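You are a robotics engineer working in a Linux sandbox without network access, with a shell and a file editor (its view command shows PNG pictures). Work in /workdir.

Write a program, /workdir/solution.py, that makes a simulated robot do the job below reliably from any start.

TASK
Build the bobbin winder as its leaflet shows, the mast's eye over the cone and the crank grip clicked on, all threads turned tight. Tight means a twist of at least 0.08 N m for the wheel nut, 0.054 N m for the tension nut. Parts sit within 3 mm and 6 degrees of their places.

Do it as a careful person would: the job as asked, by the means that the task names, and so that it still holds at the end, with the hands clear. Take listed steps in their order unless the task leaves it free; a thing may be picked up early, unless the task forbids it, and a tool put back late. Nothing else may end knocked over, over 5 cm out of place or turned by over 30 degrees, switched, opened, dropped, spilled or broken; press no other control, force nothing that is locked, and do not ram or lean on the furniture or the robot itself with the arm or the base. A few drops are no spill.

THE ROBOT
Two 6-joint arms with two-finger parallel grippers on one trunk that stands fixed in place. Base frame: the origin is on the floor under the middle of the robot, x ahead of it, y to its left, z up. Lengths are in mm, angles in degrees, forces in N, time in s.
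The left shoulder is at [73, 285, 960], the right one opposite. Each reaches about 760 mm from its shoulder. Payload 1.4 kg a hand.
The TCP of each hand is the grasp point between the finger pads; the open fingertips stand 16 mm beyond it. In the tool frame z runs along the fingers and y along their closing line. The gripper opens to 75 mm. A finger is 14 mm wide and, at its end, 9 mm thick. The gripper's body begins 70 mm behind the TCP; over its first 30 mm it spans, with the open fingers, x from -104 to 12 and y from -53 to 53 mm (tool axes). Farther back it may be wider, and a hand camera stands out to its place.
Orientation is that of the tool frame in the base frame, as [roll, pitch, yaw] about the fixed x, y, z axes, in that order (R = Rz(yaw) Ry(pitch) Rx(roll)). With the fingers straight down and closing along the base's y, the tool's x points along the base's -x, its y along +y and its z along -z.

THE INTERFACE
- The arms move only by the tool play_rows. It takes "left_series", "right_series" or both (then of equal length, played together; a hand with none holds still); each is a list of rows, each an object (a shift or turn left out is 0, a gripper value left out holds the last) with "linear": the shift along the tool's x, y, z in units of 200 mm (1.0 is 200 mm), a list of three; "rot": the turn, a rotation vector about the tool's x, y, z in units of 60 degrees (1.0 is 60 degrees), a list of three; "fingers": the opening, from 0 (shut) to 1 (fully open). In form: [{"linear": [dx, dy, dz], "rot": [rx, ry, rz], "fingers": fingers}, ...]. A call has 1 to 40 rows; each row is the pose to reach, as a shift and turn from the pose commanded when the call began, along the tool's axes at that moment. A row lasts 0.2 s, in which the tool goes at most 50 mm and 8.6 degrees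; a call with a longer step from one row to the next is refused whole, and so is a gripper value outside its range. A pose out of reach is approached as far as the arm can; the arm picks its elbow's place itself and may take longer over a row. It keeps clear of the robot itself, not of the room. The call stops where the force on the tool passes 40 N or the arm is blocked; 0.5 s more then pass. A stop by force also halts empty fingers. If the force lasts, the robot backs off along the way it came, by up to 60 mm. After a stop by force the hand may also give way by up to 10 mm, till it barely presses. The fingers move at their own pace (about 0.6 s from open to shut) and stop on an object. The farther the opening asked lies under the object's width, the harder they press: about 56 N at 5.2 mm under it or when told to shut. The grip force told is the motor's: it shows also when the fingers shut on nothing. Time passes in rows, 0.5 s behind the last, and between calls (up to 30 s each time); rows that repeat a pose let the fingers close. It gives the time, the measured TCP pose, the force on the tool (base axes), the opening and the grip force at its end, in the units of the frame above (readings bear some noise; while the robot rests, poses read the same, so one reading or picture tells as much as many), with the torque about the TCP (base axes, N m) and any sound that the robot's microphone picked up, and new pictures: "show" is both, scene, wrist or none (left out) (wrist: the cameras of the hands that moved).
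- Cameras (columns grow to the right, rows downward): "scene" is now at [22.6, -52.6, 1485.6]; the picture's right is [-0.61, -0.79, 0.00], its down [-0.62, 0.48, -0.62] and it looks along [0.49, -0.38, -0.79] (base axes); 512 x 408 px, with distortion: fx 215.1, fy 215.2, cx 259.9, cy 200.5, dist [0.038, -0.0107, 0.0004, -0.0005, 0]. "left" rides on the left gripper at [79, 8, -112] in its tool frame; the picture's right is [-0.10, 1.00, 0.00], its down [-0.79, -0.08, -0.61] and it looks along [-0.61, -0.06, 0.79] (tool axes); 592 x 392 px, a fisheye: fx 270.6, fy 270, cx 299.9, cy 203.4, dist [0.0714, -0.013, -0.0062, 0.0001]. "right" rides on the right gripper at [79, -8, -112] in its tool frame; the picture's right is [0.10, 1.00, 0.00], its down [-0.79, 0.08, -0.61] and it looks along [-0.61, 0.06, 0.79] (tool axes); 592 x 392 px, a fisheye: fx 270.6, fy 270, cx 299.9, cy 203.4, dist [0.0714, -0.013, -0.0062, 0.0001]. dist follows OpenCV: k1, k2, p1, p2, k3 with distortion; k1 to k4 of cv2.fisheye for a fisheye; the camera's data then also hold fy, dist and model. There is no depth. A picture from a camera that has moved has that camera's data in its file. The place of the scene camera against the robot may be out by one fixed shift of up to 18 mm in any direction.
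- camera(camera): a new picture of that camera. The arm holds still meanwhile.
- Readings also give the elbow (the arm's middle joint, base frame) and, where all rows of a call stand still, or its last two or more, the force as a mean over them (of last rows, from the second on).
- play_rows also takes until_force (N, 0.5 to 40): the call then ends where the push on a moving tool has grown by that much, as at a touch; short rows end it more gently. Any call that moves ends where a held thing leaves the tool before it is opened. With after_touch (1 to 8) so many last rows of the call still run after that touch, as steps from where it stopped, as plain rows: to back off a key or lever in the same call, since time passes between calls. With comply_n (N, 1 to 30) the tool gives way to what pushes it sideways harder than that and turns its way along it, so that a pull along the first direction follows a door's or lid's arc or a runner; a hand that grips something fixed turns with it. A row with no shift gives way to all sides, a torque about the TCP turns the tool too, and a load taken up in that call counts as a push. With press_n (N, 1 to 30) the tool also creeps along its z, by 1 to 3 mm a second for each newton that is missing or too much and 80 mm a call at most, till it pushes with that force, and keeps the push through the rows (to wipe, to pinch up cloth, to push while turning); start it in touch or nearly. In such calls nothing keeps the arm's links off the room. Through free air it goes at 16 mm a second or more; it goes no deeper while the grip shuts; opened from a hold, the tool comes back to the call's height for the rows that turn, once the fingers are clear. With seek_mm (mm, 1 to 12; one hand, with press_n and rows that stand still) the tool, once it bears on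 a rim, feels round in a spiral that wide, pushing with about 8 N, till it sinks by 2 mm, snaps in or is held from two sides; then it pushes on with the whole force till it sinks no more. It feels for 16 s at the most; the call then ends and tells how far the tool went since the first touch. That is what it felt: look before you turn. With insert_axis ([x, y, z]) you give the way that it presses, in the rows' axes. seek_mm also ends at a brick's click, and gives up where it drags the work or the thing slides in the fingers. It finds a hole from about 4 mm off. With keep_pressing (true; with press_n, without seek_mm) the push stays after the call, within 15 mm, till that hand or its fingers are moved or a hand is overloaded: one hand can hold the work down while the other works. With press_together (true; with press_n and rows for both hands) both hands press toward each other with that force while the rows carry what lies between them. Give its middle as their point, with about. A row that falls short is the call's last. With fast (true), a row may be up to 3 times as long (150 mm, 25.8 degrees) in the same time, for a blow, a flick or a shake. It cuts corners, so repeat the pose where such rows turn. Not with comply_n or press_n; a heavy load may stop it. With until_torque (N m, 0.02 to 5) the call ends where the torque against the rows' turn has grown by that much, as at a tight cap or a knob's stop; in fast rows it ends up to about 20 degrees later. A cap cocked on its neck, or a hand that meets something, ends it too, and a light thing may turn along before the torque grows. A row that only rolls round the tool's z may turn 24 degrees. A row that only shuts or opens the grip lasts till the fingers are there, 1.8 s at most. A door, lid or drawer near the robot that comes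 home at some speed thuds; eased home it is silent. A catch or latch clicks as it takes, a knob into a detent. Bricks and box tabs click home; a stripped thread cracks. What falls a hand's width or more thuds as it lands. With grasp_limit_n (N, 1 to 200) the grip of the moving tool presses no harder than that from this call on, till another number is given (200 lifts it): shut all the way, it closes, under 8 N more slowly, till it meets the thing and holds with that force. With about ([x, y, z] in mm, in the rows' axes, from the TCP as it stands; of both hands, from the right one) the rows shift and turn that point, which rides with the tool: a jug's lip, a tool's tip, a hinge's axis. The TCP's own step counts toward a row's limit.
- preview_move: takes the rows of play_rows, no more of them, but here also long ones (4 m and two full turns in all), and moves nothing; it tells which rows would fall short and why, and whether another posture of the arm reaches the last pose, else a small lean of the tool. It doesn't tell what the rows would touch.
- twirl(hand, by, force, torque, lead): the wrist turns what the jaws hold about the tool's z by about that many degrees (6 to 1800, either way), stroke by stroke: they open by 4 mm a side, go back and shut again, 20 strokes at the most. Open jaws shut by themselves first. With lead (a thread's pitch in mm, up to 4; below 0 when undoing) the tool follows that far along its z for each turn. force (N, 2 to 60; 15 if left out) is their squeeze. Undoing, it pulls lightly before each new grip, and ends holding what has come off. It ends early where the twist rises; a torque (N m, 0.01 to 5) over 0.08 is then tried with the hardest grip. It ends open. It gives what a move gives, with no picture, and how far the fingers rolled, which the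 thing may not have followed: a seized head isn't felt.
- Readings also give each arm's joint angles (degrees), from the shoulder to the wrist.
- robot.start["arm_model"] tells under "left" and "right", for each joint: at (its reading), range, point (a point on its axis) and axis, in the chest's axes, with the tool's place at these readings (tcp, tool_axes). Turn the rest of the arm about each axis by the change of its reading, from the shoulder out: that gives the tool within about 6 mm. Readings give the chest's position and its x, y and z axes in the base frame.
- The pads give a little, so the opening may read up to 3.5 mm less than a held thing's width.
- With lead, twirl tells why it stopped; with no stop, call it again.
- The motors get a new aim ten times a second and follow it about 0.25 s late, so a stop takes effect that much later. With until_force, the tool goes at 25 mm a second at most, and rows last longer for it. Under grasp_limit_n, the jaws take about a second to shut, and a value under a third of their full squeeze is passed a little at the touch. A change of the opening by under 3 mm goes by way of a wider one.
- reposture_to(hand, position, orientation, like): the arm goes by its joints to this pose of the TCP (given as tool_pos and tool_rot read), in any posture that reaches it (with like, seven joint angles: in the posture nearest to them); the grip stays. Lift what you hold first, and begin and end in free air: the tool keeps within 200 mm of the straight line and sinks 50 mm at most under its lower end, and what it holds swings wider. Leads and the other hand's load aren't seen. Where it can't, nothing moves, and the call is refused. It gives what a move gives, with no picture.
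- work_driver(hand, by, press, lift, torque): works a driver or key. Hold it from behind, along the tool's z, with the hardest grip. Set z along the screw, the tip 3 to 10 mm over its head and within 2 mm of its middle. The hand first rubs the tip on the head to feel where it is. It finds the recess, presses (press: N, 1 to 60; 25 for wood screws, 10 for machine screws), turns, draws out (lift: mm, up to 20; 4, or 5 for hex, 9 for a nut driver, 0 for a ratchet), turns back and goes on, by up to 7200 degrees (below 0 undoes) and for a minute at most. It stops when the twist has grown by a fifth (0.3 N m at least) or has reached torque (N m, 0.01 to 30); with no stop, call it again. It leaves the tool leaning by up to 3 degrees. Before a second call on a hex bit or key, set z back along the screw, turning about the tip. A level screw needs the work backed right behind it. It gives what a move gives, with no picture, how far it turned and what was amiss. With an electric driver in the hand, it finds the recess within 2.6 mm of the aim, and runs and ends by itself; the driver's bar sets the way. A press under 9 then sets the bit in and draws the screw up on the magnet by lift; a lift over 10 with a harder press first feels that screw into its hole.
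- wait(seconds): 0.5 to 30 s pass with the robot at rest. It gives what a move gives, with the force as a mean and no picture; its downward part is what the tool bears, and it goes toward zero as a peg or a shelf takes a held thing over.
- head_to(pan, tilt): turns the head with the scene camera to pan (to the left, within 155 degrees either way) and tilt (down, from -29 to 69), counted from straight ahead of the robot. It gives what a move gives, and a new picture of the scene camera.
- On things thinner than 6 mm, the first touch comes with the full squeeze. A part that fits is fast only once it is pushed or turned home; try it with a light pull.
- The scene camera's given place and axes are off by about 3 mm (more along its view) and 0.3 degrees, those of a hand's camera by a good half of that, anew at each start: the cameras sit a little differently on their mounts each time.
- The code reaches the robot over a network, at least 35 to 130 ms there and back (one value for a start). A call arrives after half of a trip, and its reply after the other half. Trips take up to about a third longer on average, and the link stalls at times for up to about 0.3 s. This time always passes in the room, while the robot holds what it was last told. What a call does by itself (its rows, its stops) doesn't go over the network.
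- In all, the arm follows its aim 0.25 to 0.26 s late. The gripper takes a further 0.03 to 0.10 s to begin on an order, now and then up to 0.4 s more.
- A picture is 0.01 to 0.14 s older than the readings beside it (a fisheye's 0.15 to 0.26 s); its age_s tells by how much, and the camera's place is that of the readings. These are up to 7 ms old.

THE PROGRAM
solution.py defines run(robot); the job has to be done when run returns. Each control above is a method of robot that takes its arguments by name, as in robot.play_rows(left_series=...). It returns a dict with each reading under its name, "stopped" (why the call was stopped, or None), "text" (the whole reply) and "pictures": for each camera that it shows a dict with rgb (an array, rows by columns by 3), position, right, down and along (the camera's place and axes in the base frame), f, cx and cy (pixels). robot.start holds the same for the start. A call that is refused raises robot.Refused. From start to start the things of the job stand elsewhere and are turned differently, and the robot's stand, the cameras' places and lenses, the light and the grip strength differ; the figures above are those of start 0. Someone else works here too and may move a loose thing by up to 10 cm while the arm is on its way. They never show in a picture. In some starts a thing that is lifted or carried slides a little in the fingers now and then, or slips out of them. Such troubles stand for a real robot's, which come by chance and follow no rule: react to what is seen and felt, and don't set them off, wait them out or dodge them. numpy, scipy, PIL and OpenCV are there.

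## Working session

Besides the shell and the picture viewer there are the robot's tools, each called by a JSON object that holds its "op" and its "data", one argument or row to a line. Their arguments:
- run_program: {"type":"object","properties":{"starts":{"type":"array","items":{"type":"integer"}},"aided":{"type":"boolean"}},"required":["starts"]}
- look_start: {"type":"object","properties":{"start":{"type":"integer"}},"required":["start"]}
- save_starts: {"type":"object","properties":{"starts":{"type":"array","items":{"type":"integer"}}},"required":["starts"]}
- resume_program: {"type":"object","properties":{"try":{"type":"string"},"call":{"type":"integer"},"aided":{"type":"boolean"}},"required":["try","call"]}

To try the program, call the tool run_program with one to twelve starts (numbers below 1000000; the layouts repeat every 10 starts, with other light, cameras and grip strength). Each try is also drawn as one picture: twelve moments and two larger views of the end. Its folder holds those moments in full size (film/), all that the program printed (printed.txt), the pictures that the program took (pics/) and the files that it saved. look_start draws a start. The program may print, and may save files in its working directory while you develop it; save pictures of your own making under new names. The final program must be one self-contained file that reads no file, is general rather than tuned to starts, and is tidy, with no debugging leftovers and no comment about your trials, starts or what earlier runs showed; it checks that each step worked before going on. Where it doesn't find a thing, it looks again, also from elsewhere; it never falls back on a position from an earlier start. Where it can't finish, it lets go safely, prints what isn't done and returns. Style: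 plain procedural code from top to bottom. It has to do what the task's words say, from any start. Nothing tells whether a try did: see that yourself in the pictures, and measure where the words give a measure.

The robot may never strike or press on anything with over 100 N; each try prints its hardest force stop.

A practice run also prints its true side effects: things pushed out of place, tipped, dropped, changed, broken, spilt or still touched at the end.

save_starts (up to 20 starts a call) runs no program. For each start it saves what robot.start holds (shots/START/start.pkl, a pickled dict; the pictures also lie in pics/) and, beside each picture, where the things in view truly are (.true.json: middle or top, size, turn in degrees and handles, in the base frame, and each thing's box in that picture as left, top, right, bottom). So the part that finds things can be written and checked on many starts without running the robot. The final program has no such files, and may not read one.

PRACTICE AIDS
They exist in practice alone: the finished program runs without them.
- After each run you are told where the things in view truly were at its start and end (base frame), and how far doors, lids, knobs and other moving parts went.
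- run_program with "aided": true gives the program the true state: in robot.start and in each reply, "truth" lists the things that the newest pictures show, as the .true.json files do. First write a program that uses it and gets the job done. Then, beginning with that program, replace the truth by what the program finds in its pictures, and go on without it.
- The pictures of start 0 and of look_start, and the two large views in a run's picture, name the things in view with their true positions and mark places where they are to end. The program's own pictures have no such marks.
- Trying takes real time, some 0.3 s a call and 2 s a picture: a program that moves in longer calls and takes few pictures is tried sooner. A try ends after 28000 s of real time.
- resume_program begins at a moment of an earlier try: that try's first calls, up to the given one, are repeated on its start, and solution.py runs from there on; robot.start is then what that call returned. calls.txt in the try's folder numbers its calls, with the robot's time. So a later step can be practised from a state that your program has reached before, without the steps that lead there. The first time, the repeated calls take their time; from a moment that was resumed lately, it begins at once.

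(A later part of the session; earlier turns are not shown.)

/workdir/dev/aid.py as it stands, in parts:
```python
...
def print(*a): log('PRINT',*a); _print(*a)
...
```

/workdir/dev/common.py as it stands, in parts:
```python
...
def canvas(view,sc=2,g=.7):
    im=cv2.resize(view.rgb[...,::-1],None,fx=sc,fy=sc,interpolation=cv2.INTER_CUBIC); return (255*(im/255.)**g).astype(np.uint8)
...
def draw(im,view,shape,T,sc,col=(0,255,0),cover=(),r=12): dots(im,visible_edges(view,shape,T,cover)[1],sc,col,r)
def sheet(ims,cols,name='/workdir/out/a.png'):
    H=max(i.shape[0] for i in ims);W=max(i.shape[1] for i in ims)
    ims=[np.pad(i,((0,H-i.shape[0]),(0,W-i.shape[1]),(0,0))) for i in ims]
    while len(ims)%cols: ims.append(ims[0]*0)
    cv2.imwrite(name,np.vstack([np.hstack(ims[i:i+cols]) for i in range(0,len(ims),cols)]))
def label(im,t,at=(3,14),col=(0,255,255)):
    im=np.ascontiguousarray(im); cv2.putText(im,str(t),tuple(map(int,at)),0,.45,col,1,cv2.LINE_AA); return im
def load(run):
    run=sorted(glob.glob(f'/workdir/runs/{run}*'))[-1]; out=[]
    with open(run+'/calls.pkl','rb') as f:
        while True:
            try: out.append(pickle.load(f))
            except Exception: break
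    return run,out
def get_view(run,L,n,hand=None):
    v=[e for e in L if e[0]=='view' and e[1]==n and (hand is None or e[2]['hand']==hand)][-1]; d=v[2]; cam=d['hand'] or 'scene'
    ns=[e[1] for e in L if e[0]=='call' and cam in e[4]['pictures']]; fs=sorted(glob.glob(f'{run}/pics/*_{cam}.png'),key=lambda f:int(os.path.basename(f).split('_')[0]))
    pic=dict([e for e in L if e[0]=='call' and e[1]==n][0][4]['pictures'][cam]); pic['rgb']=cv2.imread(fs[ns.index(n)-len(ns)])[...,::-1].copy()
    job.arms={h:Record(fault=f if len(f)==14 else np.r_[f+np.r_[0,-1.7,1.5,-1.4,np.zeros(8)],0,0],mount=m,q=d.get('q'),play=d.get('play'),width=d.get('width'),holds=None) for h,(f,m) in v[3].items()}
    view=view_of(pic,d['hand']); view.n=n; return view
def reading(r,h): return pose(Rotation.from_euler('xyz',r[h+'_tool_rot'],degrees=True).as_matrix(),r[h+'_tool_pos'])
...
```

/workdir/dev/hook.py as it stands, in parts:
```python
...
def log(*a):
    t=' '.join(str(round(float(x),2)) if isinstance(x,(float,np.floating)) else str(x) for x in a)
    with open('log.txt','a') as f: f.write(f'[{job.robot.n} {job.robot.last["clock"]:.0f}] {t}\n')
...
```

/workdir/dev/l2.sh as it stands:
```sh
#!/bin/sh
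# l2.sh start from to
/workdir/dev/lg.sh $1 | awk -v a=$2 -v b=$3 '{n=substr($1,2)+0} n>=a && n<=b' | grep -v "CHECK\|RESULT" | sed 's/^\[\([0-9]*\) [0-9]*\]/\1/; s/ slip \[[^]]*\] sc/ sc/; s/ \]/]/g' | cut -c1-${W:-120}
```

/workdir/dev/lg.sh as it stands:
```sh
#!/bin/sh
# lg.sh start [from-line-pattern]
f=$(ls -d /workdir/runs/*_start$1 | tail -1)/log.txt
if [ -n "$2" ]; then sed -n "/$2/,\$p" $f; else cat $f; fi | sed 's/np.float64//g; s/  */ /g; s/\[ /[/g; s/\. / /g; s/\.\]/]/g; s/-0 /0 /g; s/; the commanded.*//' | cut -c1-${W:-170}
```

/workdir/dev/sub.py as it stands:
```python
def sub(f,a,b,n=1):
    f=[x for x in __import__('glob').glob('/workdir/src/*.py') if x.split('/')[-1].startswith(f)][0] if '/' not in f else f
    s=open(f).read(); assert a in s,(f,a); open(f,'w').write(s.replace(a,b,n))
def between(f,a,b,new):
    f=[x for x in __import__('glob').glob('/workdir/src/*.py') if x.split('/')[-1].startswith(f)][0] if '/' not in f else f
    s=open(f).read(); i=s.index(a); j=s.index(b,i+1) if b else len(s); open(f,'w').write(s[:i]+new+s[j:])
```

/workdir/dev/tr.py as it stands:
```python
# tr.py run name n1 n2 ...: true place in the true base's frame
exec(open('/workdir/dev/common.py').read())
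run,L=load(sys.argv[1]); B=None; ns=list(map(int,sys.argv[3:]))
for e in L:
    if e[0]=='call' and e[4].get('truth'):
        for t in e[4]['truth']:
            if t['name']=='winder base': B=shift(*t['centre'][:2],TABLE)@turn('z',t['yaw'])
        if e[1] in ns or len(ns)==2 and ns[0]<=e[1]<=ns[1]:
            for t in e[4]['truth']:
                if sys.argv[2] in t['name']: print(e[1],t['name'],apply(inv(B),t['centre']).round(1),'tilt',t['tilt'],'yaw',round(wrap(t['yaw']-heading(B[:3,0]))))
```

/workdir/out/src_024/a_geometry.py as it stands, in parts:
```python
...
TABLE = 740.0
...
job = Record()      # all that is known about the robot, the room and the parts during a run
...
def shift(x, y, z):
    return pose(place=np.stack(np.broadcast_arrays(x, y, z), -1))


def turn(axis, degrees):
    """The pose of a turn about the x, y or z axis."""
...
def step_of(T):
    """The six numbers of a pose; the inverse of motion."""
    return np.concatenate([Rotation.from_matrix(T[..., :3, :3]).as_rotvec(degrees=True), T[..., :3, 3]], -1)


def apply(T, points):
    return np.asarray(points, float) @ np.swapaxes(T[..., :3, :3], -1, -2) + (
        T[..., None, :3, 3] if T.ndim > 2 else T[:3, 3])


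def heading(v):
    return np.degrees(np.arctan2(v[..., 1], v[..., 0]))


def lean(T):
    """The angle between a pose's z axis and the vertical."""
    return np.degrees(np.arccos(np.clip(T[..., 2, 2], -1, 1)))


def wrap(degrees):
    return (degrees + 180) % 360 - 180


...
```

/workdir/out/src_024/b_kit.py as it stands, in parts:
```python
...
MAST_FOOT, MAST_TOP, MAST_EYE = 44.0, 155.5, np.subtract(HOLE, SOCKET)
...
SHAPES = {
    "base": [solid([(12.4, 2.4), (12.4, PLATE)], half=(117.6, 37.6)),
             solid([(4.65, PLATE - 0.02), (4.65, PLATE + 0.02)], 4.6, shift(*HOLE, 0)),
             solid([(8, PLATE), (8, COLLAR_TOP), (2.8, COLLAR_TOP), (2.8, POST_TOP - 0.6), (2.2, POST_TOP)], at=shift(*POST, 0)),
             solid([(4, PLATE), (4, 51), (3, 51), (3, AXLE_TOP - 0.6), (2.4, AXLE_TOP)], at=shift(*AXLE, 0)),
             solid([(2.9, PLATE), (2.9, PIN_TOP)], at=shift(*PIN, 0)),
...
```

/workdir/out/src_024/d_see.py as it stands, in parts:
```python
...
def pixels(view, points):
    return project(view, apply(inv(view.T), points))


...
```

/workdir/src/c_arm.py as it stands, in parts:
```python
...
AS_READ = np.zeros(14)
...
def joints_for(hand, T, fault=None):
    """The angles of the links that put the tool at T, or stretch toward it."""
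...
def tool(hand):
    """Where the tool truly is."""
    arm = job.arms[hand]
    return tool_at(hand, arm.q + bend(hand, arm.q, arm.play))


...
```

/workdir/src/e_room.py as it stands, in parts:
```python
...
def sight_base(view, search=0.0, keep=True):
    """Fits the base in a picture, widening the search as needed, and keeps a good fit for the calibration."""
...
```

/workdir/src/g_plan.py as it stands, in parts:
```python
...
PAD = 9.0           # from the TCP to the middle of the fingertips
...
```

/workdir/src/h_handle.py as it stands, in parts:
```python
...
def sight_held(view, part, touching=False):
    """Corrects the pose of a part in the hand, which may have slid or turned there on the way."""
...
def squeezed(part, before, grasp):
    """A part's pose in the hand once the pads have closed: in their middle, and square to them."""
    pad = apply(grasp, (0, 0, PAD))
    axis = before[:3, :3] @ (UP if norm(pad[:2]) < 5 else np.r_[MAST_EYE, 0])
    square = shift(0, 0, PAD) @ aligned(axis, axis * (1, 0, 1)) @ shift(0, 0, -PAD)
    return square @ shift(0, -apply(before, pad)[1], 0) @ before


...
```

```bash
cd /workdir; W=110 dev/l2.sh 72 415 500; echo ...; W=110 dev/l2.sh 72 725 772
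```

```text
415 seated True seen [0.1 -0.3 0.6] true [-1.1 0 0.5 0]
415 STEP spring 0
417 see spring insp 0.59 0.73 [-1.9 0.6 0.1]
417 pick spring left tilt 20 at [-1 3 21]
419 see spring pick 0.62 0.65 [1.3 -0.6 0.5]
421 see spring pick 0.48 0.42 [0.3 0.1 -0.2]
424 picked w 9.7 sc 0.68 slip [0 0 0 0 0 0] err [3.6 2.2 0.3 1] SLID 5.06
424 work yaw 30.0 stroke 0.0 tilt -2
426 near [0 0.1 13.6] true [-1.7 0.8 15.8 22] sc 0.75 0.65 SLID 5.06
428 near [-0.5 -0.7 5.6] true [-1.9 -0.6 7.8 22] sc 0.71 0.66 SLID 5.06
429 in? False [1.1 0 -1.4]
430 touch [0.8 -0.7 -0.7] true [-0.5 -0.8 1.8 23] sc 0.73 0.65 SLID 5.06
431 rub [0.3 0] 2.0 [2.6 -1.8 -9.4]
431 in? True [2.6 -1.8 -9.4]
433 push 3 [2.8 -2.1 -10.9]
434 touch [2.3 -1.5 -10.8] true [0.9 -0.9 -8.2 22] sc 0.72 0.67 SLID 5.06
435 rub [0 -0] 2.0 [2.1 -2.2 -10.4]
437 push 5 [2.9 -1.4 -11.3]
438 touch [3 -2 -10.7] true [0.9 -0.9 -8.2 23] sc 0.77 0.67 SLID 5.06
439 rub [1.3 -0.9] 2.5 [2.7 -3.1 -9.8]
441 push 7 [3.2 -2 -11.4]
442 touch [3.5 -1.5 -11.3] true [0.9 -0.9 -8.2 22] sc 0.8 0.65 SLID 5.06
443 rub [0 -0] 3.0 [2.3 -2 -10.3]
445 push 9 [3.9 -1.6 -12.1]
446 touch [3.1 -0.6 -12.1] true [0.9 -0.9 -9.2 22] sc 0.77 0.64 SLID 5.06
447 rub [1.3 -0.9] 3.5 [1.7 -0.5 -10.5]
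449 push 11 [2.7 -0.2 -12.4]
450 touch [3 -0.6 -12.3] true [0.9 -0.9 -9.2 22] sc 0.7 0.6 SLID 5.06
450 lowered False
452 rub [0.3 0] 2.7 [1.6 -1.1 -10.2]
452 in? True [1.6 -1.1 -10.2]
454 push 3 [1.9 -0.6 -10.2]
455 touch [2.2 -1.3 -10.7] true [0.9 -0.9 -8.2 22] sc 0.66 0.67 SLID 5.06
456 rub [0 -0] 2.0 [2.1 -3 -10.1]
458 push 5 [2.8 -2.3 -11.3]
459 touch [2.4 -1.2 -11.3] true [0.9 -0.9 -9.2 22] sc 0.71 0.69 SLID 5.06
460 rub [0.8 -0.5] 2.5 [2.1 -1.2 -10.9]
462 push 7 [2.8 -0.7 -12.2]
463 touch [2.5 -0.9 -11.7] true [0.9 -0.9 -9.2 22] sc 0.68 0.66 SLID 5.06
464 rub [0 -0] 3.0 [1.7 -1.2 -10.8]
466 push 9 [2.4 -0.6 -12.1]
467 touch [3.3 -1.7 -11.7] true [0.9 -0.9 -9.2 22] sc 0.77 0.59 SLID 5.06
468 rub [0.8 -0.5] 3.5 [2.7 -2.9 -10]
470 push 11 [4.2 -1.9 -12.6]
471 touch [2.7 -2 -11.2] true [0.9 -0.9 -9.2 21] sc 0.78 0.64 SLID 5.06
471 lowered False
471 withdraw
477 near [0.6 -1.7 11.2] true [-0.5 -0.8 13.8 20] sc 0.7 0.58 SLID 5.06
479 in? False [0.3 -0.6 -1.5]
480 touch [-0.3 0 -0.6] true [-1.7 0.8 1.8 22] sc 0.73 0.69 SLID 5.06
481 rub [0.4 0] 2.2 [-0.1 -0.3 -0.7]
481 in? False [-0.1 -0.3 -0.7]
482 rub [0.4 0] 2.9 [2.9 -0.3 -9.5]
482 in? True [2.9 -0.3 -9.5]
484 push 3 [2.2 -1.2 -11]
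485 touch [2.8 -2.1 -10.5] true [0.9 -0.9 -8.2 22] sc 0.75 0.66 SLID 5.06
486 rub [0 -0] 2.0 [3.2 -3.7 -10.7]
488 push 5 [3.4 -2.6 -11.4]
489 touch [2.9 -2 -10.9] true [0.9 -0.9 -9.2 21] sc 0.74 0.68 SLID 5.06
490 rub [1.5 -0.1] 2.5 [2.7 -3.3 -10.1]
492 push 7 [3.3 -2 -11.4]
493 touch [3.4 -1.6 -11.5] true [0.9 -0.9 -9.2 21] sc 0.76 0.62 SLID 5.06
494 rub [0 -0] 3.0 [1.9 -1.1 -10.1]
496 push 9 [3.3 -1 -12.1]
497 touch [2.8 -0.8 -12.5] true [0.9 -0.9 -9.2 21] sc 0.7 0.62 SLID 5.06
499 push 9 [2.9 -0.6 -12.5]
500 touch [3.2 -1.7 -12] true [0.9 -0.9 -9.2 21] sc 0.69 0.6 SLID 5.06
...
725 touch [2.5 -1.4 -15.1] true [0.3 -0.1 -13.2 15] sc 0.64 0.64 SLID 5.06
725 withdraw
731 near [0.4 -3 11.1] true [-2 -2 12.8 14] sc 0.61 0.64 SLID 5.06
732 withdraw
735 PRINT Trying the spring again: the spring didn't go on
736 PRINT The left hand didn't get clear: the left arm can't reach that far
738 STEP spring 1
738 PRINT Trying the spring again: the spring can't be brought to its place in this grasp
747 laid spring [356 -8 740] err [0.2 0.4 0 0]
749 STEP spring 2
751 see spring insp 0.44 0.32 [-0.2 -1 -0.3]
751 pick spring left tilt 20 at [0 3 21]
753 see spring pick 0.66 0.42 [-0.4 -0.5 0.2]
757 see spring pick 0.61 0.09 [1.6 0.2 -0.5]
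760 picked w 9.9 sc 0.54 slip [-0.1 0 0 0.1 0.1 -0.2] err [1.1 0 -0.5 0]
760 work yaw -100.0 stroke 0.0 tilt 20
762 near [-1.4 -0.3 14.5] true [-0.5 -0.8 15.8 0] sc 0.47 0.68
764 near [-1.1 -1.8 5.3] true [-0.6 -2.2 6.8 0] sc 0.47 0.7
765 in? True [1.2 -1.1 -7.2]
767 push 5 [0.8 0 -24.7]
768 touch [0.6 -0.9 -24.3] true [0.3 -0.1 -22.2 0] sc 0.71 0.63
768 lowered True
772 seated True seen [0 0 -0] true [0.3 -0.1 0 0]
772 STEP tension nut 0
```

```bash
cd /workdir; cat > dev/qs.py <<'E'
# qs.py run n n ...: joints of the working arm at views
exec(open('/workdir/dev/common.py').read())
for arg in sys.argv[1:]:
    r,ns=arg.split(':'); run,L=load(r); V=[e for e in L if e[0]=='view' and e[2]['hand']]
    for n in map(int,ns.split(',')):
        e=min(V,key=lambda e:abs(e[1]-n)); print(r[-2:],e[1],e[2]['hand'],e[2]['q'].round(0))
E
python dev/qs.py 025_start78:292,336,343,352,367,376,406 025_start72:430,731 025_start74:300,350,440,500; W=110 dev/l2.sh 74 274 345
```

```text
78 292 left [-26.  73.  36.  37. -13. -19.]
78 336 left [-27.  72.  38.  35. -14. -20.]
78 343 left [-26.  74.  30.  40. -15. -20.]
78 352 left [-27.  73.  37.  35. -14. -20.]
78 370 left [-29.  42.  69.  51.   1.  -0.]
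78 376 left [-28.  70.  43.  30.  -7. -11.]
78 406 left [-28.  72.  39.  32.  -7. -11.]
72 430 left [ -8.  64.  43.  73.  -4. 113.]
72 731 left [ -8.  65.  37.  77.  -3. 113.]
74 301 left [-16.  64.  50.  36.  -6. -11.]
74 351 left [-16.  63.  53.  34.  -7. -12.]
74 441 left [-15.  67.  43.  42. -12. -21.]
74 497 left [-15.  66.  48.  38. -12. -21.]
274 STEP spindle 0
276 see spindle insp 0.56 0.84 [-2.6 0.5 0]
276 pick spindle left tilt 30 at [-1 4 29]
278 see spindle pick 0.55 0.47 [3.1 -1 -0.9]
281 see spindle pick 0.49 0.34 [0.6 -1.4 -0.5]
283 see spindle pick 0.53 0.36 [0.6 -1.3 -1.2]
285 see spindle pick 0.51 0.34 [0.6 0 -0.3]
288 picked w 16.9 sc 0.58 slip [-0.4 -0.6 0 0 -0.1 -0.1] err [-4.6 -2.7 2.6 0]
288 work yaw 100.0 stroke 0.0 tilt 29
290 near [-2.1 1.8 17.1] true [-7 0.3 20.5 1] sc 0.62 0.84
292 near [1.9 0.3 8] true [-4.1 -0.9 11.5 0] sc 0.6 0.88
294 push 4 [-4.3 -0.6 -3.5]
294 in? True [-4.3 -0.6 -3.5]
296 push 3 [-0.8 4.1 -3.2]
297 touch [-1.3 5.9 -2.2] true [-7.2 4.6 1.5 1] sc 0.62 0.92
298 rub [0 -0] 2.0 [-1.4 3.4 -1.7]
300 push 5 [-2.4 3.1 -2.7]
301 touch [-1.8 3.5 -2.4] true [-7.7 1 0.5 1] sc 0.58 0.92
302 rub [-2.1 -0.3] 2.5 [-4 0.7 -1.9]
304 push 7 [-3 3 -2.7]
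305 touch [-3.3 3.9 -2.3] true [-9.2 2.4 0.5 0] sc 0.6 0.92
306 rub [0 -0] 3.0 [-0.9 4.6 -1.5]
308 push 9 [-2.4 3.7 -3.3]
309 touch [4.2 2.7 -5.9] true [-8.4 1.7 0.5 0] sc 0.64 0.62
311 push 9 [3.4 2.9 -5.6]
312 touch [3.3 2.6 -5.2] true [-8.4 1.7 1.5 2] sc 0.62 0.65
313 rub [-2.1 -0.3] 3.5 [-2.4 1 -3.5]
315 push 11 [-0.7 3.7 -5.8]
316 touch [-0.1 4.8 -5.9] true [-12.1 3.6 0.5 0] sc 0.65 0.65
318 push 11 [-0.4 4.5 -5.9]
319 touch [-0.7 4.5 -5.6] true [-12.1 3.6 1.5 0] sc 0.64 0.64
319 lowered False
320 touch [0.4 4.3 -6.4] true [-12.1 3.6 1.5 0] sc 0.62 0.61
320 withdraw
325 near [-10.6 3.4 13.6] true [-16.3 2 16.5 2] sc 0.63 0.89
328 push 4 [-5.9 -0.1 -3.6]
328 in? True [-5.9 -0.1 -3.6]
330 push 3 [0.2 5.4 -3.4]
331 touch [1.2 5 -2.2] true [-4.3 3.3 0.5 0] sc 0.53 0.92
332 rub [0 -0] 2.0 [-2.3 4.2 -2.1]
334 push 5 [-2.4 3.4 -3.1]
335 touch [-1.5 2.8 -2.3] true [-7.7 1 1.5 1] sc 0.6 0.95
336 rub [-2.9 0] 2.5 [-3.1 1.3 -1.4]
338 push 7 [-2.7 2.9 -2.7]
339 touch [-3.1 3.6 -2.2] true [-8.4 1.7 1.5 1] sc 0.56 0.93
340 rub [0 -0] 3.0 [-0.7 3.1 -1.6]
342 push 9 [-2.9 3.5 -3.1]
343 touch [2.6 3 -5.2] true [-8.4 1.7 0.5 0] sc 0.56 0.68
345 push 9 [2.2 3.7 -5]
```

```bash
cd /workdir; W=120 dev/l2.sh 78 1341 1445; W=120 dev/l2.sh 74 137 160;  W=120 dev/l2.sh 76 620 665
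```

```text
1341 seated True seen [-0.3 0.6 1.3] true [-0.2 1.9 0.5 0]
1341 STEP mast 0
1347 inspect mast True [-1.2 1 -1.7 92]
1347 pick mast right tilt 26 at [-28 -29 155]
1349 see mast pick 0.59 0.89 [2.5 -1.7 0]
1352 see mast pick 0.58 0.81 [-4.3 3.9 -0.2]
1354 see mast pick 0.66 0.82 [1.5 0.2 -1.4]
1358 see mast pick 0.66 0.82 [-0.4 2.1 -0.1]
1363 picked w 2.2 sc 0.71 slip [-0.2 0.5 0.5 -2.4 0.2 -0.4] err [-0.1 -1.3 -0.7 92]
1370 laid mast [521 -298 746] err [-2.7 0.1 0.9 92]
1376 inspect mast True [-0.9 2.8 -1.2 92]
1376 pick mast right tilt -32 at [4 -7 84]
1378 see mast pick 0.66 0.88 [-0.4 -1.3 -0.5]
1381 see mast pick 0.7 0.77 [0.2 2.7 0]
1383 see mast pick 0.68 0.82 [-0.2 -0.1 2.2]
1388 picked w 2.3 sc 0.65 slip [0 0 0 0 0 0] err [-0.3 1.5 -8.7 92] SLID 1.85
1388 work yaw 0.0 stroke 0.0 tilt 60
1390 near [0.7 2.5 16.9] true [-1 7.8 16.1 1] sc 0.79 0.89 SLID 1.85
1392 near [0 1.4 7.6] true [-2 6.2 7.2 1] sc 0.77 0.85 SLID 1.85
1393 in? False [-1.6 -0.4 0.4]
1394 touch [-3 0.7 0.8] true [-5.3 5.3 0.2 1] sc 0.76 0.67 SLID 1.85
1395 rub [1 -1.3] 2.0 [-2.6 -0.5 0.8]
1395 in? False [-2.6 -0.5 0.8]
1396 rub [1 -1.3] 2.7 [-1.9 -1.1 0.6]
1396 in? False [-1.9 -1.1 0.6]
1396 withdraw
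1401 near [-2.4 2.4 14.6] true [-4.6 7.8 14.2 0] sc 0.79 0.88 SLID 1.85
1403 in? False [-1.6 -1.3 -1.1]
1404 touch [0.8 -1 0.3] true [-1.3 3.7 -1.1 1] sc 0.77 0.88 SLID 1.85
1405 rub [0.5 -0.4] 2.2 [0.6 -8.1 -13.1]
1405 in? False [0.6 -8.1 -13.1]
1406 TEXT stopped in row 31 (right hand): the held thing left the tool
1406 rub [0.5 -0.4] 2.9 [-4 -12.2 -31.1]
1406 in? False [-4 -12.2 -31.1]
1406 withdraw
1415 PRINT Trying the mast again: the mast has left the hand
1417 STEP mast 1
1424 inspect mast False [2.2 1.4 -43.3 1]
1424 FIND AGAIN mast
1431 PRINT Trying the mast again: something holds the right arm back
1436 STEP mast 2
1438 PRINT Trying the mast again: something holds the right arm back
1443 STEP mast 3
1445 PRINT Trying the mast again: something holds the right arm back
137 seated True seen [-0.3 -1 0.4] true [-0.3 -0.8 0 0]
137 STEP wheel nut 0
139 see wheel nut insp 0.6 0.58 [-0.8 1.1 0.5]
139 pick wheel nut left tilt 30 at [4 3 19]
141 see wheel nut pick 0.81 0.68 [1.4 -1.8 0.4]
143 see wheel nut pick 0.27 0.28 [-3.8 1.6 -1]
144 PRINT Trying the wheel nut again: the fingers missed the wheel nut
149 STEP wheel nut 1
151 see wheel nut insp 0.12 0.04 [-0.3 -2.6 0]
153 see wheel nut insp 0.13 0.02 [6 3.8 0.3]
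153 FIND AGAIN wheel nut
157 find wheel nut True 2 [2.5 0 -0.5 0]
157 pick wheel nut left tilt 30 at [2 4 19]
159 see wheel nut pick 0.78 0.43 [0.5 -1 -0.2]
620 seated True seen [0.1 0.1 0.1] true [0.4 -0.4 -0.5 0]
620 STEP seat 0
623 see seat insp 0.81 0.74 [3.8 -1.4 1.8]
629 inspect mast True [-6.4 3.7 -4.2 92]
629 pick mast right tilt 55 at [-45 -35 151]
631 see mast pick 0.48 0.86 [-1.9 -3.1 -0.4]
635 see mast pick 0.0 0.0 [0 0 0]
639 see mast pick 0.0 0.0 [0 0 0]
643 see mast pick 0.0 0.0 [0 0 0]
647 PRINT Trying the seat again: the fingers missed the mast
653 STEP seat 1
656 see seat insp 0.79 0.75 [0.4 -0.9 2]
662 inspect mast True [-6.8 3.8 -2.9 92]
662 pick mast right tilt 55 at [-45 -35 151]
664 see mast pick 0.53 0.88 [0.7 -0.8 0.3]
```

```bash
cd /workdir; cat > dev/slips.py <<'E'
import re,glob,sys,numpy as np
rows=[]
for f in sorted(glob.glob(f'/workdir/runs/{sys.argv[1]}*/log.txt')):
    kind=None;first=False
    for l in open(f):
        m=re.search(r' pick (.*?) (left|right) tilt (-?\d+)',l)
        if m and 'see' not in l: kind=m[1];tilt=int(m[3]);first=True
        if 'picked' in l: pk=l
        if ' near ' in l and first:
            first=False
            v=[np.array(x.split(),float) for x in re.findall(r'\[([-\d. e]+)\]',l)[1:]]
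            if len(v)<3: continue
            e=v[1][:3]-v[0]
            rows.append((f.split('/')[-2][-2:],l.split()[0][1:],kind,tilt,e.round(1),v[1][3],v[2],'SLID' in l))
for k in dict.fromkeys(r[2] for r in rows):
    print(k,' | '.join(f'{r[0]} t{r[3]} e{np.linalg.norm(r[4][:2]):.1f}/{r[4][2]:.1f} a{r[5]:.0f} s{np.linalg.norm(r[6]):.1f}{"S" if r[7] else ""}' for r in rows if r[2]==k))
E
python dev/slips.py 025; cat dev/plantest.py
```

```text
washer 70 t25 e0.6/-0.4 a1 s0.4 | 72 t25 e0.9/0.0 a1 s0.6 | 74 t25 e0.9/-0.2 a0 s0.1 | 76 t25 e1.3/-0.9 a0 s0.2 | 78 t30 e0.6/-0.8 a0 s0.6
wheel 70 t45 e0.4/0.3 a1 s0.8 | 72 t50 e0.6/-0.1 a1 s0.1 | 74 t35 e1.1/-1.0 a0 s0.2 | 76 t30 e1.3/-0.1 a0 s0.5 | 78 t35 e0.8/-0.8 a0 s0.9
wheel nut 70 t30 e0.5/0.8 a0 s0.4 | 72 t10 e0.7/1.2 a1 s1.4 | 74 t30 e1.4/0.6 a1 s0.2 | 76 t5 e1.0/1.8 a1 s0.3 | 78 t35 e0.4/0.2 a0 s1.3
crank grip 70 t15 e0.1/0.4 a0 s0.6 | 72 t15 e1.2/0.4 a0 s0.4 | 74 t25 e1.3/0.5 a0 s0.1 | 76 t15 e0.9/0.5 a1 s0.1 | 78 t25 e0.8/1.1 a0 s0.2
spindle 70 t20 e1.9/1.7 a0 s1.1 | 72 t25 e0.7/-0.1 a1 s1.1 | 74 t30 e5.1/3.4 a1 s0.3 | 76 t15 e0.4/1.0 a1 s0.4 | 78 t40 e2.2/0.7 a1 s0.7
tyre 70 t20 e0.8/1.2 a1 s0.9 | 72 t20 e2.0/1.5 a1 s0.2 | 74 t30 e1.7/0.8 a0 s0.4 | 76 t10 e2.2/2.9 a0 s0.1 | 78 t40 e1.7/1.0 a0 s1.0
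bobbin 70 t15 e1.7/0.4 a1 s0.6 | 72 t10 e1.1/-0.4 a0 s0.3 | 74 t30 e0.6/0.0 a1 s0.3 | 76 t10 e1.0/-0.5 a1 s0.2 | 78 t40 e0.8/0.7 a0 s0.1
disc 70 t15 e1.9/-1.8 a2 s1.0 | 70 t15 e1.2/-1.4 a3 s0.1 | 72 t20 e1.6/-1.5 a1 s1.9 | 72 t20 e2.3/-1.4 a4 s0.6 | 74 t15 e2.7/-2.6 a0 s1.2 | 74 t20 e1.2/-1.6 a1 s0.6 | 76 t15 e4.0/-3.1 a2 s1.6 | 76 t20 e1.6/-2.1 a1 s0.4 | 78 t15 e1.1/-1.6 a1 s2.0 | 78 t20 e1.2/-1.3 a3 s0.9
spring 70 t15 e0.7/0.7 a0 s0.6 | 72 t20 e1.8/2.2 a22 s0.2S | 72 t20 e1.0/1.3 a0 s0.2 | 74 t45 e1.2/-0.5 a0 s0.3 | 76 t30 e0.9/-0.9 a0 s0.7 | 78 t15 e2.4/-0.3 a1 s1.3
tension nut 70 t10 e0.8/-0.1 a0 s0.7 | 72 t25 e0.9/0.8 a0 s0.5 | 74 t45 e1.0/-0.7 a1 s0.2 | 76 t5 e0.9/0.9 a1 s0.6 | 78 t20 e1.3/-0.4 a0 s0.2
rod 70 t20 e1.6/2.0 a1 s1.3 | 72 t50 e0.7/-0.2 a0 s2.8 | 74 t45 e2.3/-2.0 a2 s1.7 | 76 t25 e0.2/-1.9 a1 s2.4 | 78 t55 e0.9/-0.6 a1 s0.5
seat 70 t15 e1.1/-0.1 a1 s0.4 | 70 t15 e0.7/-0.8 a1 s0.8 | 70 t15 e1.9/1.1 a1 s0.5 | 72 t30 e0.4/-0.3 a1 s0.5 | 74 t11 e0.3/-1.0 a1 s0.2 | 76 t55 e4.5/0.1 a1 s1.3 | 78 t15 e0.2/-0.5 a1 s0.2 | 78 t15 e1.2/-0.6 a1 s2.4 | 78 t10 e1.2/-0.6 a1 s0.7
cone 70 t20 e1.0/-1.0 a0 s0.6 | 74 t60 e0.9/0.1 a0 s0.6 | 74 t5 e0.9/-1.8 a1 s0.3 | 76 t50 e0.6/-0.5 a2 s0.8 | 76 t15 e1.2/-1.6 a1 s0.2 | 78 t30 e1.4/-1.0 a1 s0.6 | 78 t30 e0.4/0.0 a1 s0.3
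mast 70 t-21 e0.7/-0.8 a2 s2.4 | 78 t-32 e5.6/-0.8 a1 s0.4S
exec(open('/workdir/dev/common.py').read())
S={**pickle.load(open('out/state30.pkl','rb')),**pickle.load(open('out/state35.pkl','rb'))}
def tl(T): return int(round((180-lean(T))*np.sign(-T[2,0])))
def desc(p,T): return f"{p.hand[0]}{p.cost:.0f} t{tl(T@p.grasp)}/{tl(p.to@p.grasp)}" if p.cost<1e4 else 'inf'
for s in map(int,sys.argv[1:]):
    t0=time.time(); job.things,bench,leaflet,wall,fm=S[s]; job.base=job.things[0]; job.unknown=[]; job.sightings=[]; set_room(bench,leaflet,wall,7.)
    job.arms={h:Record(fault=USUAL_FAULT,mount=m,holds=None) for h,(f,m) in fm.items()}; txt=''
    for st in STEPS:
        part=next(t for t in job.things if t.kind==st.kind and t.seat is None); txt+=f' | {st.kind}:'
        for it in range(5):
            goal=goal_of(st,part); h=hindrance(part)
            if h: 
                d=plan_detour(h,None); txt+=f' ASIDE {h.kind} '+(desc(d,h.T) if d else 'NONE')
                if d: h.T=d.to; continue
            p=rate_carrying(part,part.T,goal)[0]
            if p.cost>40 and part.seat is None:
                d=plan_detour(part,goal)
                if d and d.cost+d.onward+5<p.cost: txt+=f' ({p.cost:.0f}) VIA '+desc(d,part.T); part.T=d.to; continue
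            txt+=' '+desc(p,part.T); part.T=p.to; part.seat=inv(job.base.T)@p.to
            if st.twist and p.cost<1e4:
                c=rate_putting(p.hand,part,p.grasp[None],goal)[0]; txt+=f' range{10*(c<c.min()+25).sum()}'
            if st.kind=='mast' and abs(heading(part.seat[:3,0]))>5: txt+=f' yaw{heading(part.seat[:3,0]):.0f}'; continue
            break
    print(s,f'{time.time()-t0:.0f}s',txt,flush=True)
```

```bash
cd /workdir; grep -l -i "left the tool\|thud" runs/*/log.txt | tr '\n' ' '; echo; grep -i -H "left the tool\|thud" runs/*/log.txt | cut -c1-150 | head -20; grep -c " picked" runs/*/log.txt | awk -F: '{s+=$2} END {print s}'; grep -H "SLID" runs/02[3-5]*/log.txt | awk '{k=$1; sub(/:.*/,"",k); v=$NF; if (!((k v) in s)) {s[k v]=1; print}}' | cut -c1-190
```

```text
runs/013_start23/log.txt runs/025_start78/log.txt 
runs/013_start23/log.txt:[294 532] ['stopped in row 7 (right hand): the held thing left the tool; the commanded pose is now the measured one']
runs/025_start78/log.txt:[1406 3104]   TEXT stopped in row 31 (right hand): the held thing left the tool; the commanded pose is now the measured one [
163
runs/025_start72/log.txt:[424 860]  picked w 9.7 sc 0.68 slip [-0. -0.  0. -0.  0.  0.] err [3.6 2.2 0.3 1. ] SLID 5.06
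runs/025_start78/log.txt:[1388 3047]  picked w 2.3 sc 0.65 slip [ 0. -0.  0.  0.  0.  0.] err [-0.3  1.5 -8.7 92. ] SLID 1.85
```

```bash
cd /workdir; W=120 dev/l2.sh 70 1080 1160;  W=120 dev/l2.sh 74 1147 1166; W=120 dev/l2.sh 76 1101 1147
```

```text
1080 seated True seen [0.6 -0.5 0.9] true [0.5 -1.8 0.5 0]
1080 STEP mast 0
1086 inspect mast True [-3.2 1.3 -0.2 92]
1086 pick mast right tilt 13 at [5 -7 105]
1088 see mast pick 0.54 0.86 [-3 2.9 -1.1]
1092 see mast pick 0.57 0.87 [1.2 0.4 -1]
1097 picked w 1.8 sc 0.57 slip [-0.6 -0.4 1.5 2 -1.8 -1] err [-0.8 0.8 -2.9 92]
1104 laid mast [421 -342 746] err [5.6 6.3 0.9 92]
1110 inspect mast True [2.2 1.1 0.4 92]
1110 pick mast right tilt -21 at [4 -7 82]
1112 see mast pick 0.52 0.95 [-1.8 0.6 0.8]
1116 see mast pick 0.69 0.94 [0.2 1.8 0.9]
1120 see mast pick 0.7 0.95 [-0.2 -1 -0.3]
1124 see mast pick 0.7 0.93 [0.4 0.6 -0.3]
1130 picked w 2.3 sc 0.75 slip [-0.6 0.2 1.2 0.2 -0.7 -0.2] err [3.5 0.2 0.5 92]
1130 work yaw -0.0 stroke 0.0 tilt 71
1132 near [2.8 0.4 12.7] true [2.8 -0.3 11.9 2] sc 0.72 0.78
1134 near [-1.2 1.2 5.3] true [-1.2 0.7 5.3 1] sc 0.75 0.82
1135 in? True [0.7 -2.1 -4.9]
1138 push 5 [1 -2.4 -25]
1139 touch [-0.2 0.8 -24.1] true [0 -0.1 -23.5 1] sc 0.74 0.57
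1139 lowered True
1147 FIND AGAIN mast
1151 find mast True 2 [-239.6 -39.5 55.1 2]
1151 seated False seen [291.5 31.1 -4.1] true [51.9 -8.4 50.9 2]
1153 STEP mast 1
1159 inspect mast True [-238.2 -39 53.1 2]
1159 pick mast right tilt 38 at [-46 -33 155]
1147 seated True seen [0.3 -0.6 0.9] true [1 -0.8 0.5 0]
1147 STEP mast 0
1153 inspect mast True [-0.9 -0.4 -0.9 92]
1153 pick mast left tilt 34 at [3 -7 109]
1155 see mast pick 0.58 0.73 [-3.2 -0.7 0.8]
1158 see mast pick 0.67 0.67 [-1.1 2 0.4]
1163 picked w 1.8 sc 0.43 slip [0 0.2 0.1 0.1 0 0] err [1.1 2.6 -0.3 92]
1163 work yaw 0.0 stroke 0.0 tilt -60
1165 PRINT Trying the mast again: the base isn't where it was
1101 seated True seen [0.5 1.2 1.1] true [1.2 0.1 0.5 0]
1101 STEP mast 0
1107 inspect mast True [-3.6 2.6 5.2 92]
1107 pick mast right tilt 12 at [-23 -27 156]
1110 see mast pick 0.48 0.92 [-4.7 -2.1 0.6]
1114 see mast pick 0.33 0.84 [0.9 -0.5 0.5]
1119 picked w 2.2 sc 0.31 slip [0.1 0.1 -0.8 -0.1 0.2 0.3] err [2.7 1.5 4.6 92]
1126 laid mast [511 -213 746] err [4.3 5.1 0.9 92]
1133 inspect mast True [-1.7 1.3 2.8 92]
1133 pick mast left tilt 42 at [4 -6 111]
1135 see mast pick 0.63 0.92 [-1.5 1.4 1]
1139 see mast pick 0.58 0.94 [-1.5 -1.9 0.5]
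1144 picked w 2.2 sc 0.38 slip [-0.2 -0.3 0.5 0.9 0 0] err [-1.5 3.1 1.5 93]
1144 work yaw -0.0 stroke 0.0 tilt -51
1146 PRINT Trying the mast again: the base isn't where it was
```

```bash
cd /workdir; cat > dev/heldmast.py <<'E'
exec(open('/workdir/dev/common.py').read())
def episode(r,ns,kind='mast'):
    run,L=load(r)
    f=[e for e in L if e[0]=='fit' and e[2]==kind and e[1]<ns[0] and e[5]>0.42][-1]; v=get_view(run,L,f[1]); h=v.hand
    g=[e for e in L if e[0]=='call' and f[1]<e[1]<ns[0] and e[3].get(h+'_series') and e[3][h+'_series'][-1].get('fingers')==0][0]
    prev=[e for e in L if e[0]=='call' and e[1]<g[1] and 'clock' in e[4]][-1]
    a=job.arms[h]; a.q=joints_for(h,reading(prev[4],h),AS_READ); before=inv(tool(h))@f[4]
    part=Record(kind=kind,shape=SHAPES[kind],slid=0.,clearness=.6,T=None); part.in_hand=part.grasped=squeezed(part,before,inv(before))
    return run,L,h,part
def truth(L,n,name):
    e=[e for e in L if e[0]=='call' and e[1]<=n and any(t['name']==name for t in e[4].get('truth',[]))][-1]; return [t for t in e[4]['truth'] if t['name']==name][0]
if __name__=='__main__':
  ims=[]
  for r,ns in [('025_start70',[1130,1132,1134]),('025_start78',[1388,1390,1392,1401]),('025_start74',[1163,1165]),('025_start76',[1144,1146]),('025_start74',[1208,1210]),('025_start76',[1189,1191])]:
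    run,L,h,part=episode(r,ns); st,_=pickle.load(open(sorted(glob.glob(run+'/ckpt_*'),key=lambda f:int(f.split('_')[-1][:-4]))[-1],'rb'))
    job.base=st['base']; job.things=[t for t in st['things'] if t.kind!='mast']; job.sightings=[]; job.rng=np.random.default_rng(0); g0=part.grasped
    for n in ns:
        n=min([e[1] for e in L if e[0]=='view'],key=lambda m:abs(m-n)); v=get_view(run,L,n); job.arms[h].holds=part
        b=sight_base(v,keep=False) if n!=ns[0] else None
        if b and b.score>.5: v.T=job.base.T@inv(b.T)@v.T
        f=sight_held(v,part)
        if n==ns[0]: part.clearness=f.score
        txt=f'{r[-2:]}:{n} sc {f.score:.2f} '+str(step_of(shift(0,0,-PAD)@part.in_hand@inv(g0)@shift(0,0,PAD)).round(1))
        if b:
            t=truth(L,n,'thread mast'); tb=truth(L,n,'winder base'); B=shift(*tb['centre'][:2],TABLE)@turn('z',tb['yaw']); E=inv(job.base.T)@f.T
            txt+=f' base {b.score:.2f}/{b.count} err {(apply(E,(-29,-20.5,79))-apply(inv(B),t["centre"])).round(1)} tilt {lean(E):.1f}/{t["tilt"]} yaw {heading(E[:3,0]):.0f}/{wrap(t["yaw"]-tb["yaw"]):.0f}'
        print(txt); im=canvas(v,2,.8); draw(im,v,part.shape,f.T,2,r=10); ims.append(label(im[:480,170:800] if pixels(v,apply(f.T,(*MAST_EYE,155)))[0]<300 else im[:480,400:1030],txt[:16]))
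  sheet([ims[i] for i in (0,3,4,7,8,9,10,11,13)],3)
E
python dev/heldmast.py
```

```text
70:1130 sc 0.76 [-1.3  5.1 -0.1 -1.9  1.2  6. ]
70:1132 sc 0.71 [-4.   6.1 -0.9 -2.7  1.   5.9] base 0.78/125 err [-2.4  5.3  0.6] tilt 5.8/2 yaw 3/5
70:1134 sc 0.76 [-4.6  6.1 -1.1 -2.7  0.9  5.9] base 0.82/210 err [-2.4  5.5  0.1] tilt 4.4/1 yaw 3/4
78:1388 sc 0.20 [-0.5 -0.1 -0.   0.1  0.2  0.1]
78:1390 sc 0.20 [-0.5 -0.1  0.2 -0.8 -0.2  0. ] base 0.89/131 err [ 41.  -30.6   5.3] tilt 3.3/1 yaw 78/-8
78:1392 sc 0.27 [-0.9 -0.  -0.3 -0.7  0.4  0.1] base 0.85/147 err [ 41.9 -28.9   4.8] tilt 3.2/1 yaw 80/-6
78:1401 sc 0.25 [-0.6 -0.1 -0.2 -0.7  0.2  0. ] base 0.88/152 err [ 42.3 -29.4   4.6] tilt 3.2/0 yaw 80/-5
74:1163 sc 0.22 [ 0.1  0.   0.1 -0.2 -0.1 -0.2]
74:1165 sc 0.30 [-0.1  0.1  0.1 -0.3  0.2 -0.3] base 0.88/40 err [ 35.8 -21.1   2.9] tilt 1.7/1 yaw 76/1
76:1144 sc 0.17 [-0.1 -0.2  0.1  0.3  0.1  0.3]
76:1146 sc 0.20 [-0.4 -0.   0.3 -0.1  0.1 -0.2] base 0.64/54 err [ 41.1 -19.9   1.4] tilt 6.0/1 yaw 87/2
74:1208 sc 0.18 [-0.4 -0.2  0.2  0.2  0.1  0.1]
74:1210 sc 0.18 [ 0.4 -0.2 -0.3  0.5  0.   0.4] base 0.81/58 err [ 38.2 -21.9  -0.1] tilt 6.3/2 yaw 80/4
76:1189 sc 0.68 [ 0.2 22.4  0.3 -0.5 -0.4 -0.2]
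76:1191 sc 0.33 [ 0.1 22.   0.3 -1.7 -0.5 -0.9] base 0.66/56 err [ 35.1 -10.7 -10.9] tilt 18.1/1 yaw 85/-1
```

```bash
cd /workdir; python - <<'E'
exec(open('dev/sub.py').read())
sub('dev/heldmast.py',"squeezed(part,before,inv(before))","squeezed(part,before,shift(0,0,(inv(before)@[0,0,PAD,1])[2]-PAD)); print('pad at',apply(inv(before),(0,0,PAD)).round(1))")
E
python dev/heldmast.py
```

```text
pad at [ 0.5 -4.1 81.4]
70:1130 sc 0.75 [-1.2  0.3  0.1  0.  -0.6  0. ]
70:1132 sc 0.71 [-1.8  1.8 -0.1 -0.9 -0.7 -0.1] base 0.78/125 err [-0.1  1.2  0.8] tilt 1.5/2 yaw 0/5
70:1134 sc 0.72 [-3.1  1.6 -0.5 -0.9 -0.8 -0.1] base 0.82/210 err [0.  1.  0.1] tilt 0.3/1 yaw 1/4
pad at [ 6.1 -5.8 78.8]
78:1388 sc 0.63 [-9.   0.  -3.5  0.3 -1.8  0.3]
78:1390 sc 0.77 [-7.3  0.4 -2.2  0.7 -1.5  0.3] base 0.89/131 err [ 1.9 -5.5  1.6] tilt 0.9/1 yaw -2/-8
78:1392 sc 0.74 [-6.9  0.2 -2.1  0.7 -1.4  0.3] base 0.85/147 err [ 2.  -4.9  1.2] tilt 0.9/1 yaw -0/-6
78:1401 sc 0.76 [-7.3 -0.4 -2.4  0.7 -1.4  0.4] base 0.88/152 err [ 2.4 -5.7  1.1] tilt 0.2/0 yaw 0/-5
pad at [  2.3  -8.9 103.9]
74:1163 sc 0.43 [ 0.1  0.1  0.1 -0.2  0.5 -0.2]
74:1165 sc 0.41 [-0.2  0.1  0.2 -0.   0.4 -0.1] base 0.88/40 err [0.1 1.  1.9] tilt 0.4/1 yaw 0/1
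pad at [  3.9  -6.7 105.7]
76:1144 sc 0.38 [ 0.2 -0.3 -0.4  0.1  0.6  0.1]
76:1146 sc 0.26 [ 0.4  0.3  0.   0.   0.1 -0. ] base 0.64/54 err [-4.   2.5 -2.6] tilt 0.8/1 yaw 0/2
pad at [  6.   -7.9 102.7]
74:1208 sc 0.29 [ 0.4 -0.1 -0.5 -0.9  0.3 -0.6]
74:1210 sc 0.30 [ 0.1  0.2 -0.3 -0.9  0.1 -0.8] base 0.81/58 err [ 0.1  3.6 -3.8] tilt 0.3/2 yaw 0/4
pad at [  2.   -5.8 106.1]
76:1189 sc 0.40 [ 0.2  0.4 -0.2  0.4  0.7  0.3]
76:1191 sc 0.47 [-0.7  0.2  0.7 -0.6  0.2 -0.4] base 0.66/56 err [-3.   0.1 -2.3] tilt 1.4/1 yaw -1/-1
```

```bash
cd /workdir; python dev/tr.py 025_start70 "mast" 1130 1147 | cut -c1-70; python dev/tr.py 025_start78 "mast" 1376 1424 | cut -c1-70
```

```text
1130 thread mast [ 164.4 -173.6   49. ] tilt 92 yaw -126
1131 thread mast [-66.8  13.4 121. ] tilt 2 yaw 5
1132 thread mast [-66.8  13.4 121. ] tilt 2 yaw 5
1133 thread mast [-70.   11.9 114. ] tilt 1 yaw 4
1134 thread mast [-70.   11.9 114. ] tilt 1 yaw 4
1135 thread mast [-69.   11.7 104. ] tilt 1 yaw 1
1136 thread mast [-70.   11.9  93. ] tilt 1 yaw 1
1137 thread mast [-69.   11.7  86. ] tilt 1 yaw 1
1138 thread mast [-70.   11.9  85. ] tilt 1 yaw 1
1139 thread mast [-70.   11.9  85. ] tilt 1 yaw 1
1140 thread mast [-70.   11.9  85. ] tilt 1 yaw 1
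1141 thread mast [-70.2  10.9  85. ] tilt 1 yaw 1
1142 thread mast [-70.2  10.9  85. ] tilt 1 yaw 1
1143 thread mast [-70.2  10.9  85. ] tilt 1 yaw 1
1144 thread mast [-70.2  10.9  85. ] tilt 1 yaw 1
1145 thread mast [-70.2  10.9  85. ] tilt 1 yaw 1
1146 thread mast [-70.2  10.9  85. ] tilt 1 yaw 1
1147 thread mast [-70.2  10.9  85. ] tilt 1 yaw 1
1376 thread mast [ 108.7 -266.9    8. ] tilt 92 yaw 52
1377 thread mast [ 108.7 -266.9    8. ] tilt 92 yaw 52
1378 thread mast [ 108.7 -266.9    8. ] tilt 92 yaw 52
1379 thread mast [ 108.7 -266.9    8. ] tilt 92 yaw 52
1380 thread mast [ 108.7 -266.9    8. ] tilt 92 yaw 52
1381 thread mast [ 108.7 -266.9    8. ] tilt 92 yaw 52
1382 thread mast [ 108.7 -266.9    8. ] tilt 92 yaw 52
1383 thread mast [ 108.7 -266.9    8. ] tilt 92 yaw 52
1384 thread mast [ 108.7 -266.9    8. ] tilt 92 yaw 52
1385 thread mast [ 108.7 -266.9    8. ] tilt 92 yaw 52
1386 thread mast [ 110.9 -263.     8. ] tilt 92 yaw 50
1387 thread mast [ 110.9 -263.    49. ] tilt 92 yaw 51
1388 thread mast [ 110.9 -263.    49. ] tilt 92 yaw 51
1389 thread mast [-70.9  21.1 125. ] tilt 1 yaw -8
1390 thread mast [-70.9  21.1 125. ] tilt 1 yaw -8
1391 thread mast [-71.4  18.3 116. ] tilt 1 yaw -6
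1392 thread mast [-71.4  18.3 116. ] tilt 1 yaw -6
1393 thread mast [-74.5  17.4 109. ] tilt 1 yaw -5
1394 thread mast [-74.5  17.4 109. ] tilt 1 yaw -5
1395 thread mast [-72.5  16.4 109. ] tilt 1 yaw -5
1396 thread mast [-71.1  16.1 109. ] tilt 1 yaw -5
1397 thread mast [-71.1  16.1 109. ] tilt 1 yaw -5
1398 thread mast [-75.5  15.5 114. ] tilt 0 yaw -5
1399 thread mast [-74.5  17.4 122. ] tilt 0 yaw -4
1400 thread mast [-73.4  19.4 123. ] tilt 0 yaw -5
1401 thread mast [-73.4  19.4 123. ] tilt 0 yaw -5
1402 thread mast [-69.5  17.3 116. ] tilt 0 yaw -5
1403 thread mast [-70.3  16.7 108. ] tilt 1 yaw -5
1404 thread mast [-70.3  16.7 108. ] tilt 1 yaw -5
1405 thread mast [-70.1   9.5  92. ] tilt 3 yaw -1
1406 thread mast [-66.9  15.4  87. ] tilt 2 yaw 0
1407 thread mast [-67.8  14.8  86. ] tilt 2 yaw 0
1408 thread mast [-68.8  12.9  85. ] tilt 0 yaw 0
1409 thread mast [-68.8  12.9  85. ] tilt 0 yaw 0
1410 thread mast [-68.8  12.9  85. ] tilt 0 yaw 0
1411 thread mast [-69.4  13.7  85. ] tilt 0 yaw 0
1412 thread mast [-68.8  12.9  85. ] tilt 0 yaw 0
1413 thread mast [-68.8  12.9  85. ] tilt 0 yaw 0
1414 thread mast [-68.9  16.5  88. ] tilt 3 yaw 0
1415 thread mast [-68.9  16.5  88. ] tilt 3 yaw 0
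1416 thread mast [-70.2  13.1  85. ] tilt 1 yaw -1
1417 thread mast [-70.2  13.1  85. ] tilt 1 yaw -1
1418 thread mast [-70.2  13.1  85. ] tilt 1 yaw -1
1419 thread mast [-70.2  13.1  85. ] tilt 1 yaw -1
1420 thread mast [-70.2  13.1  85. ] tilt 1 yaw -1
1421 thread mast [-70.2  13.1  85. ] tilt 1 yaw -1
1422 thread mast [-70.2  13.1  85. ] tilt 1 yaw -1
1423 thread mast [-70.2  13.1  85. ] tilt 1 yaw -1
1424 thread mast [-70.2  13.1  85. ] tilt 1 yaw -1
```

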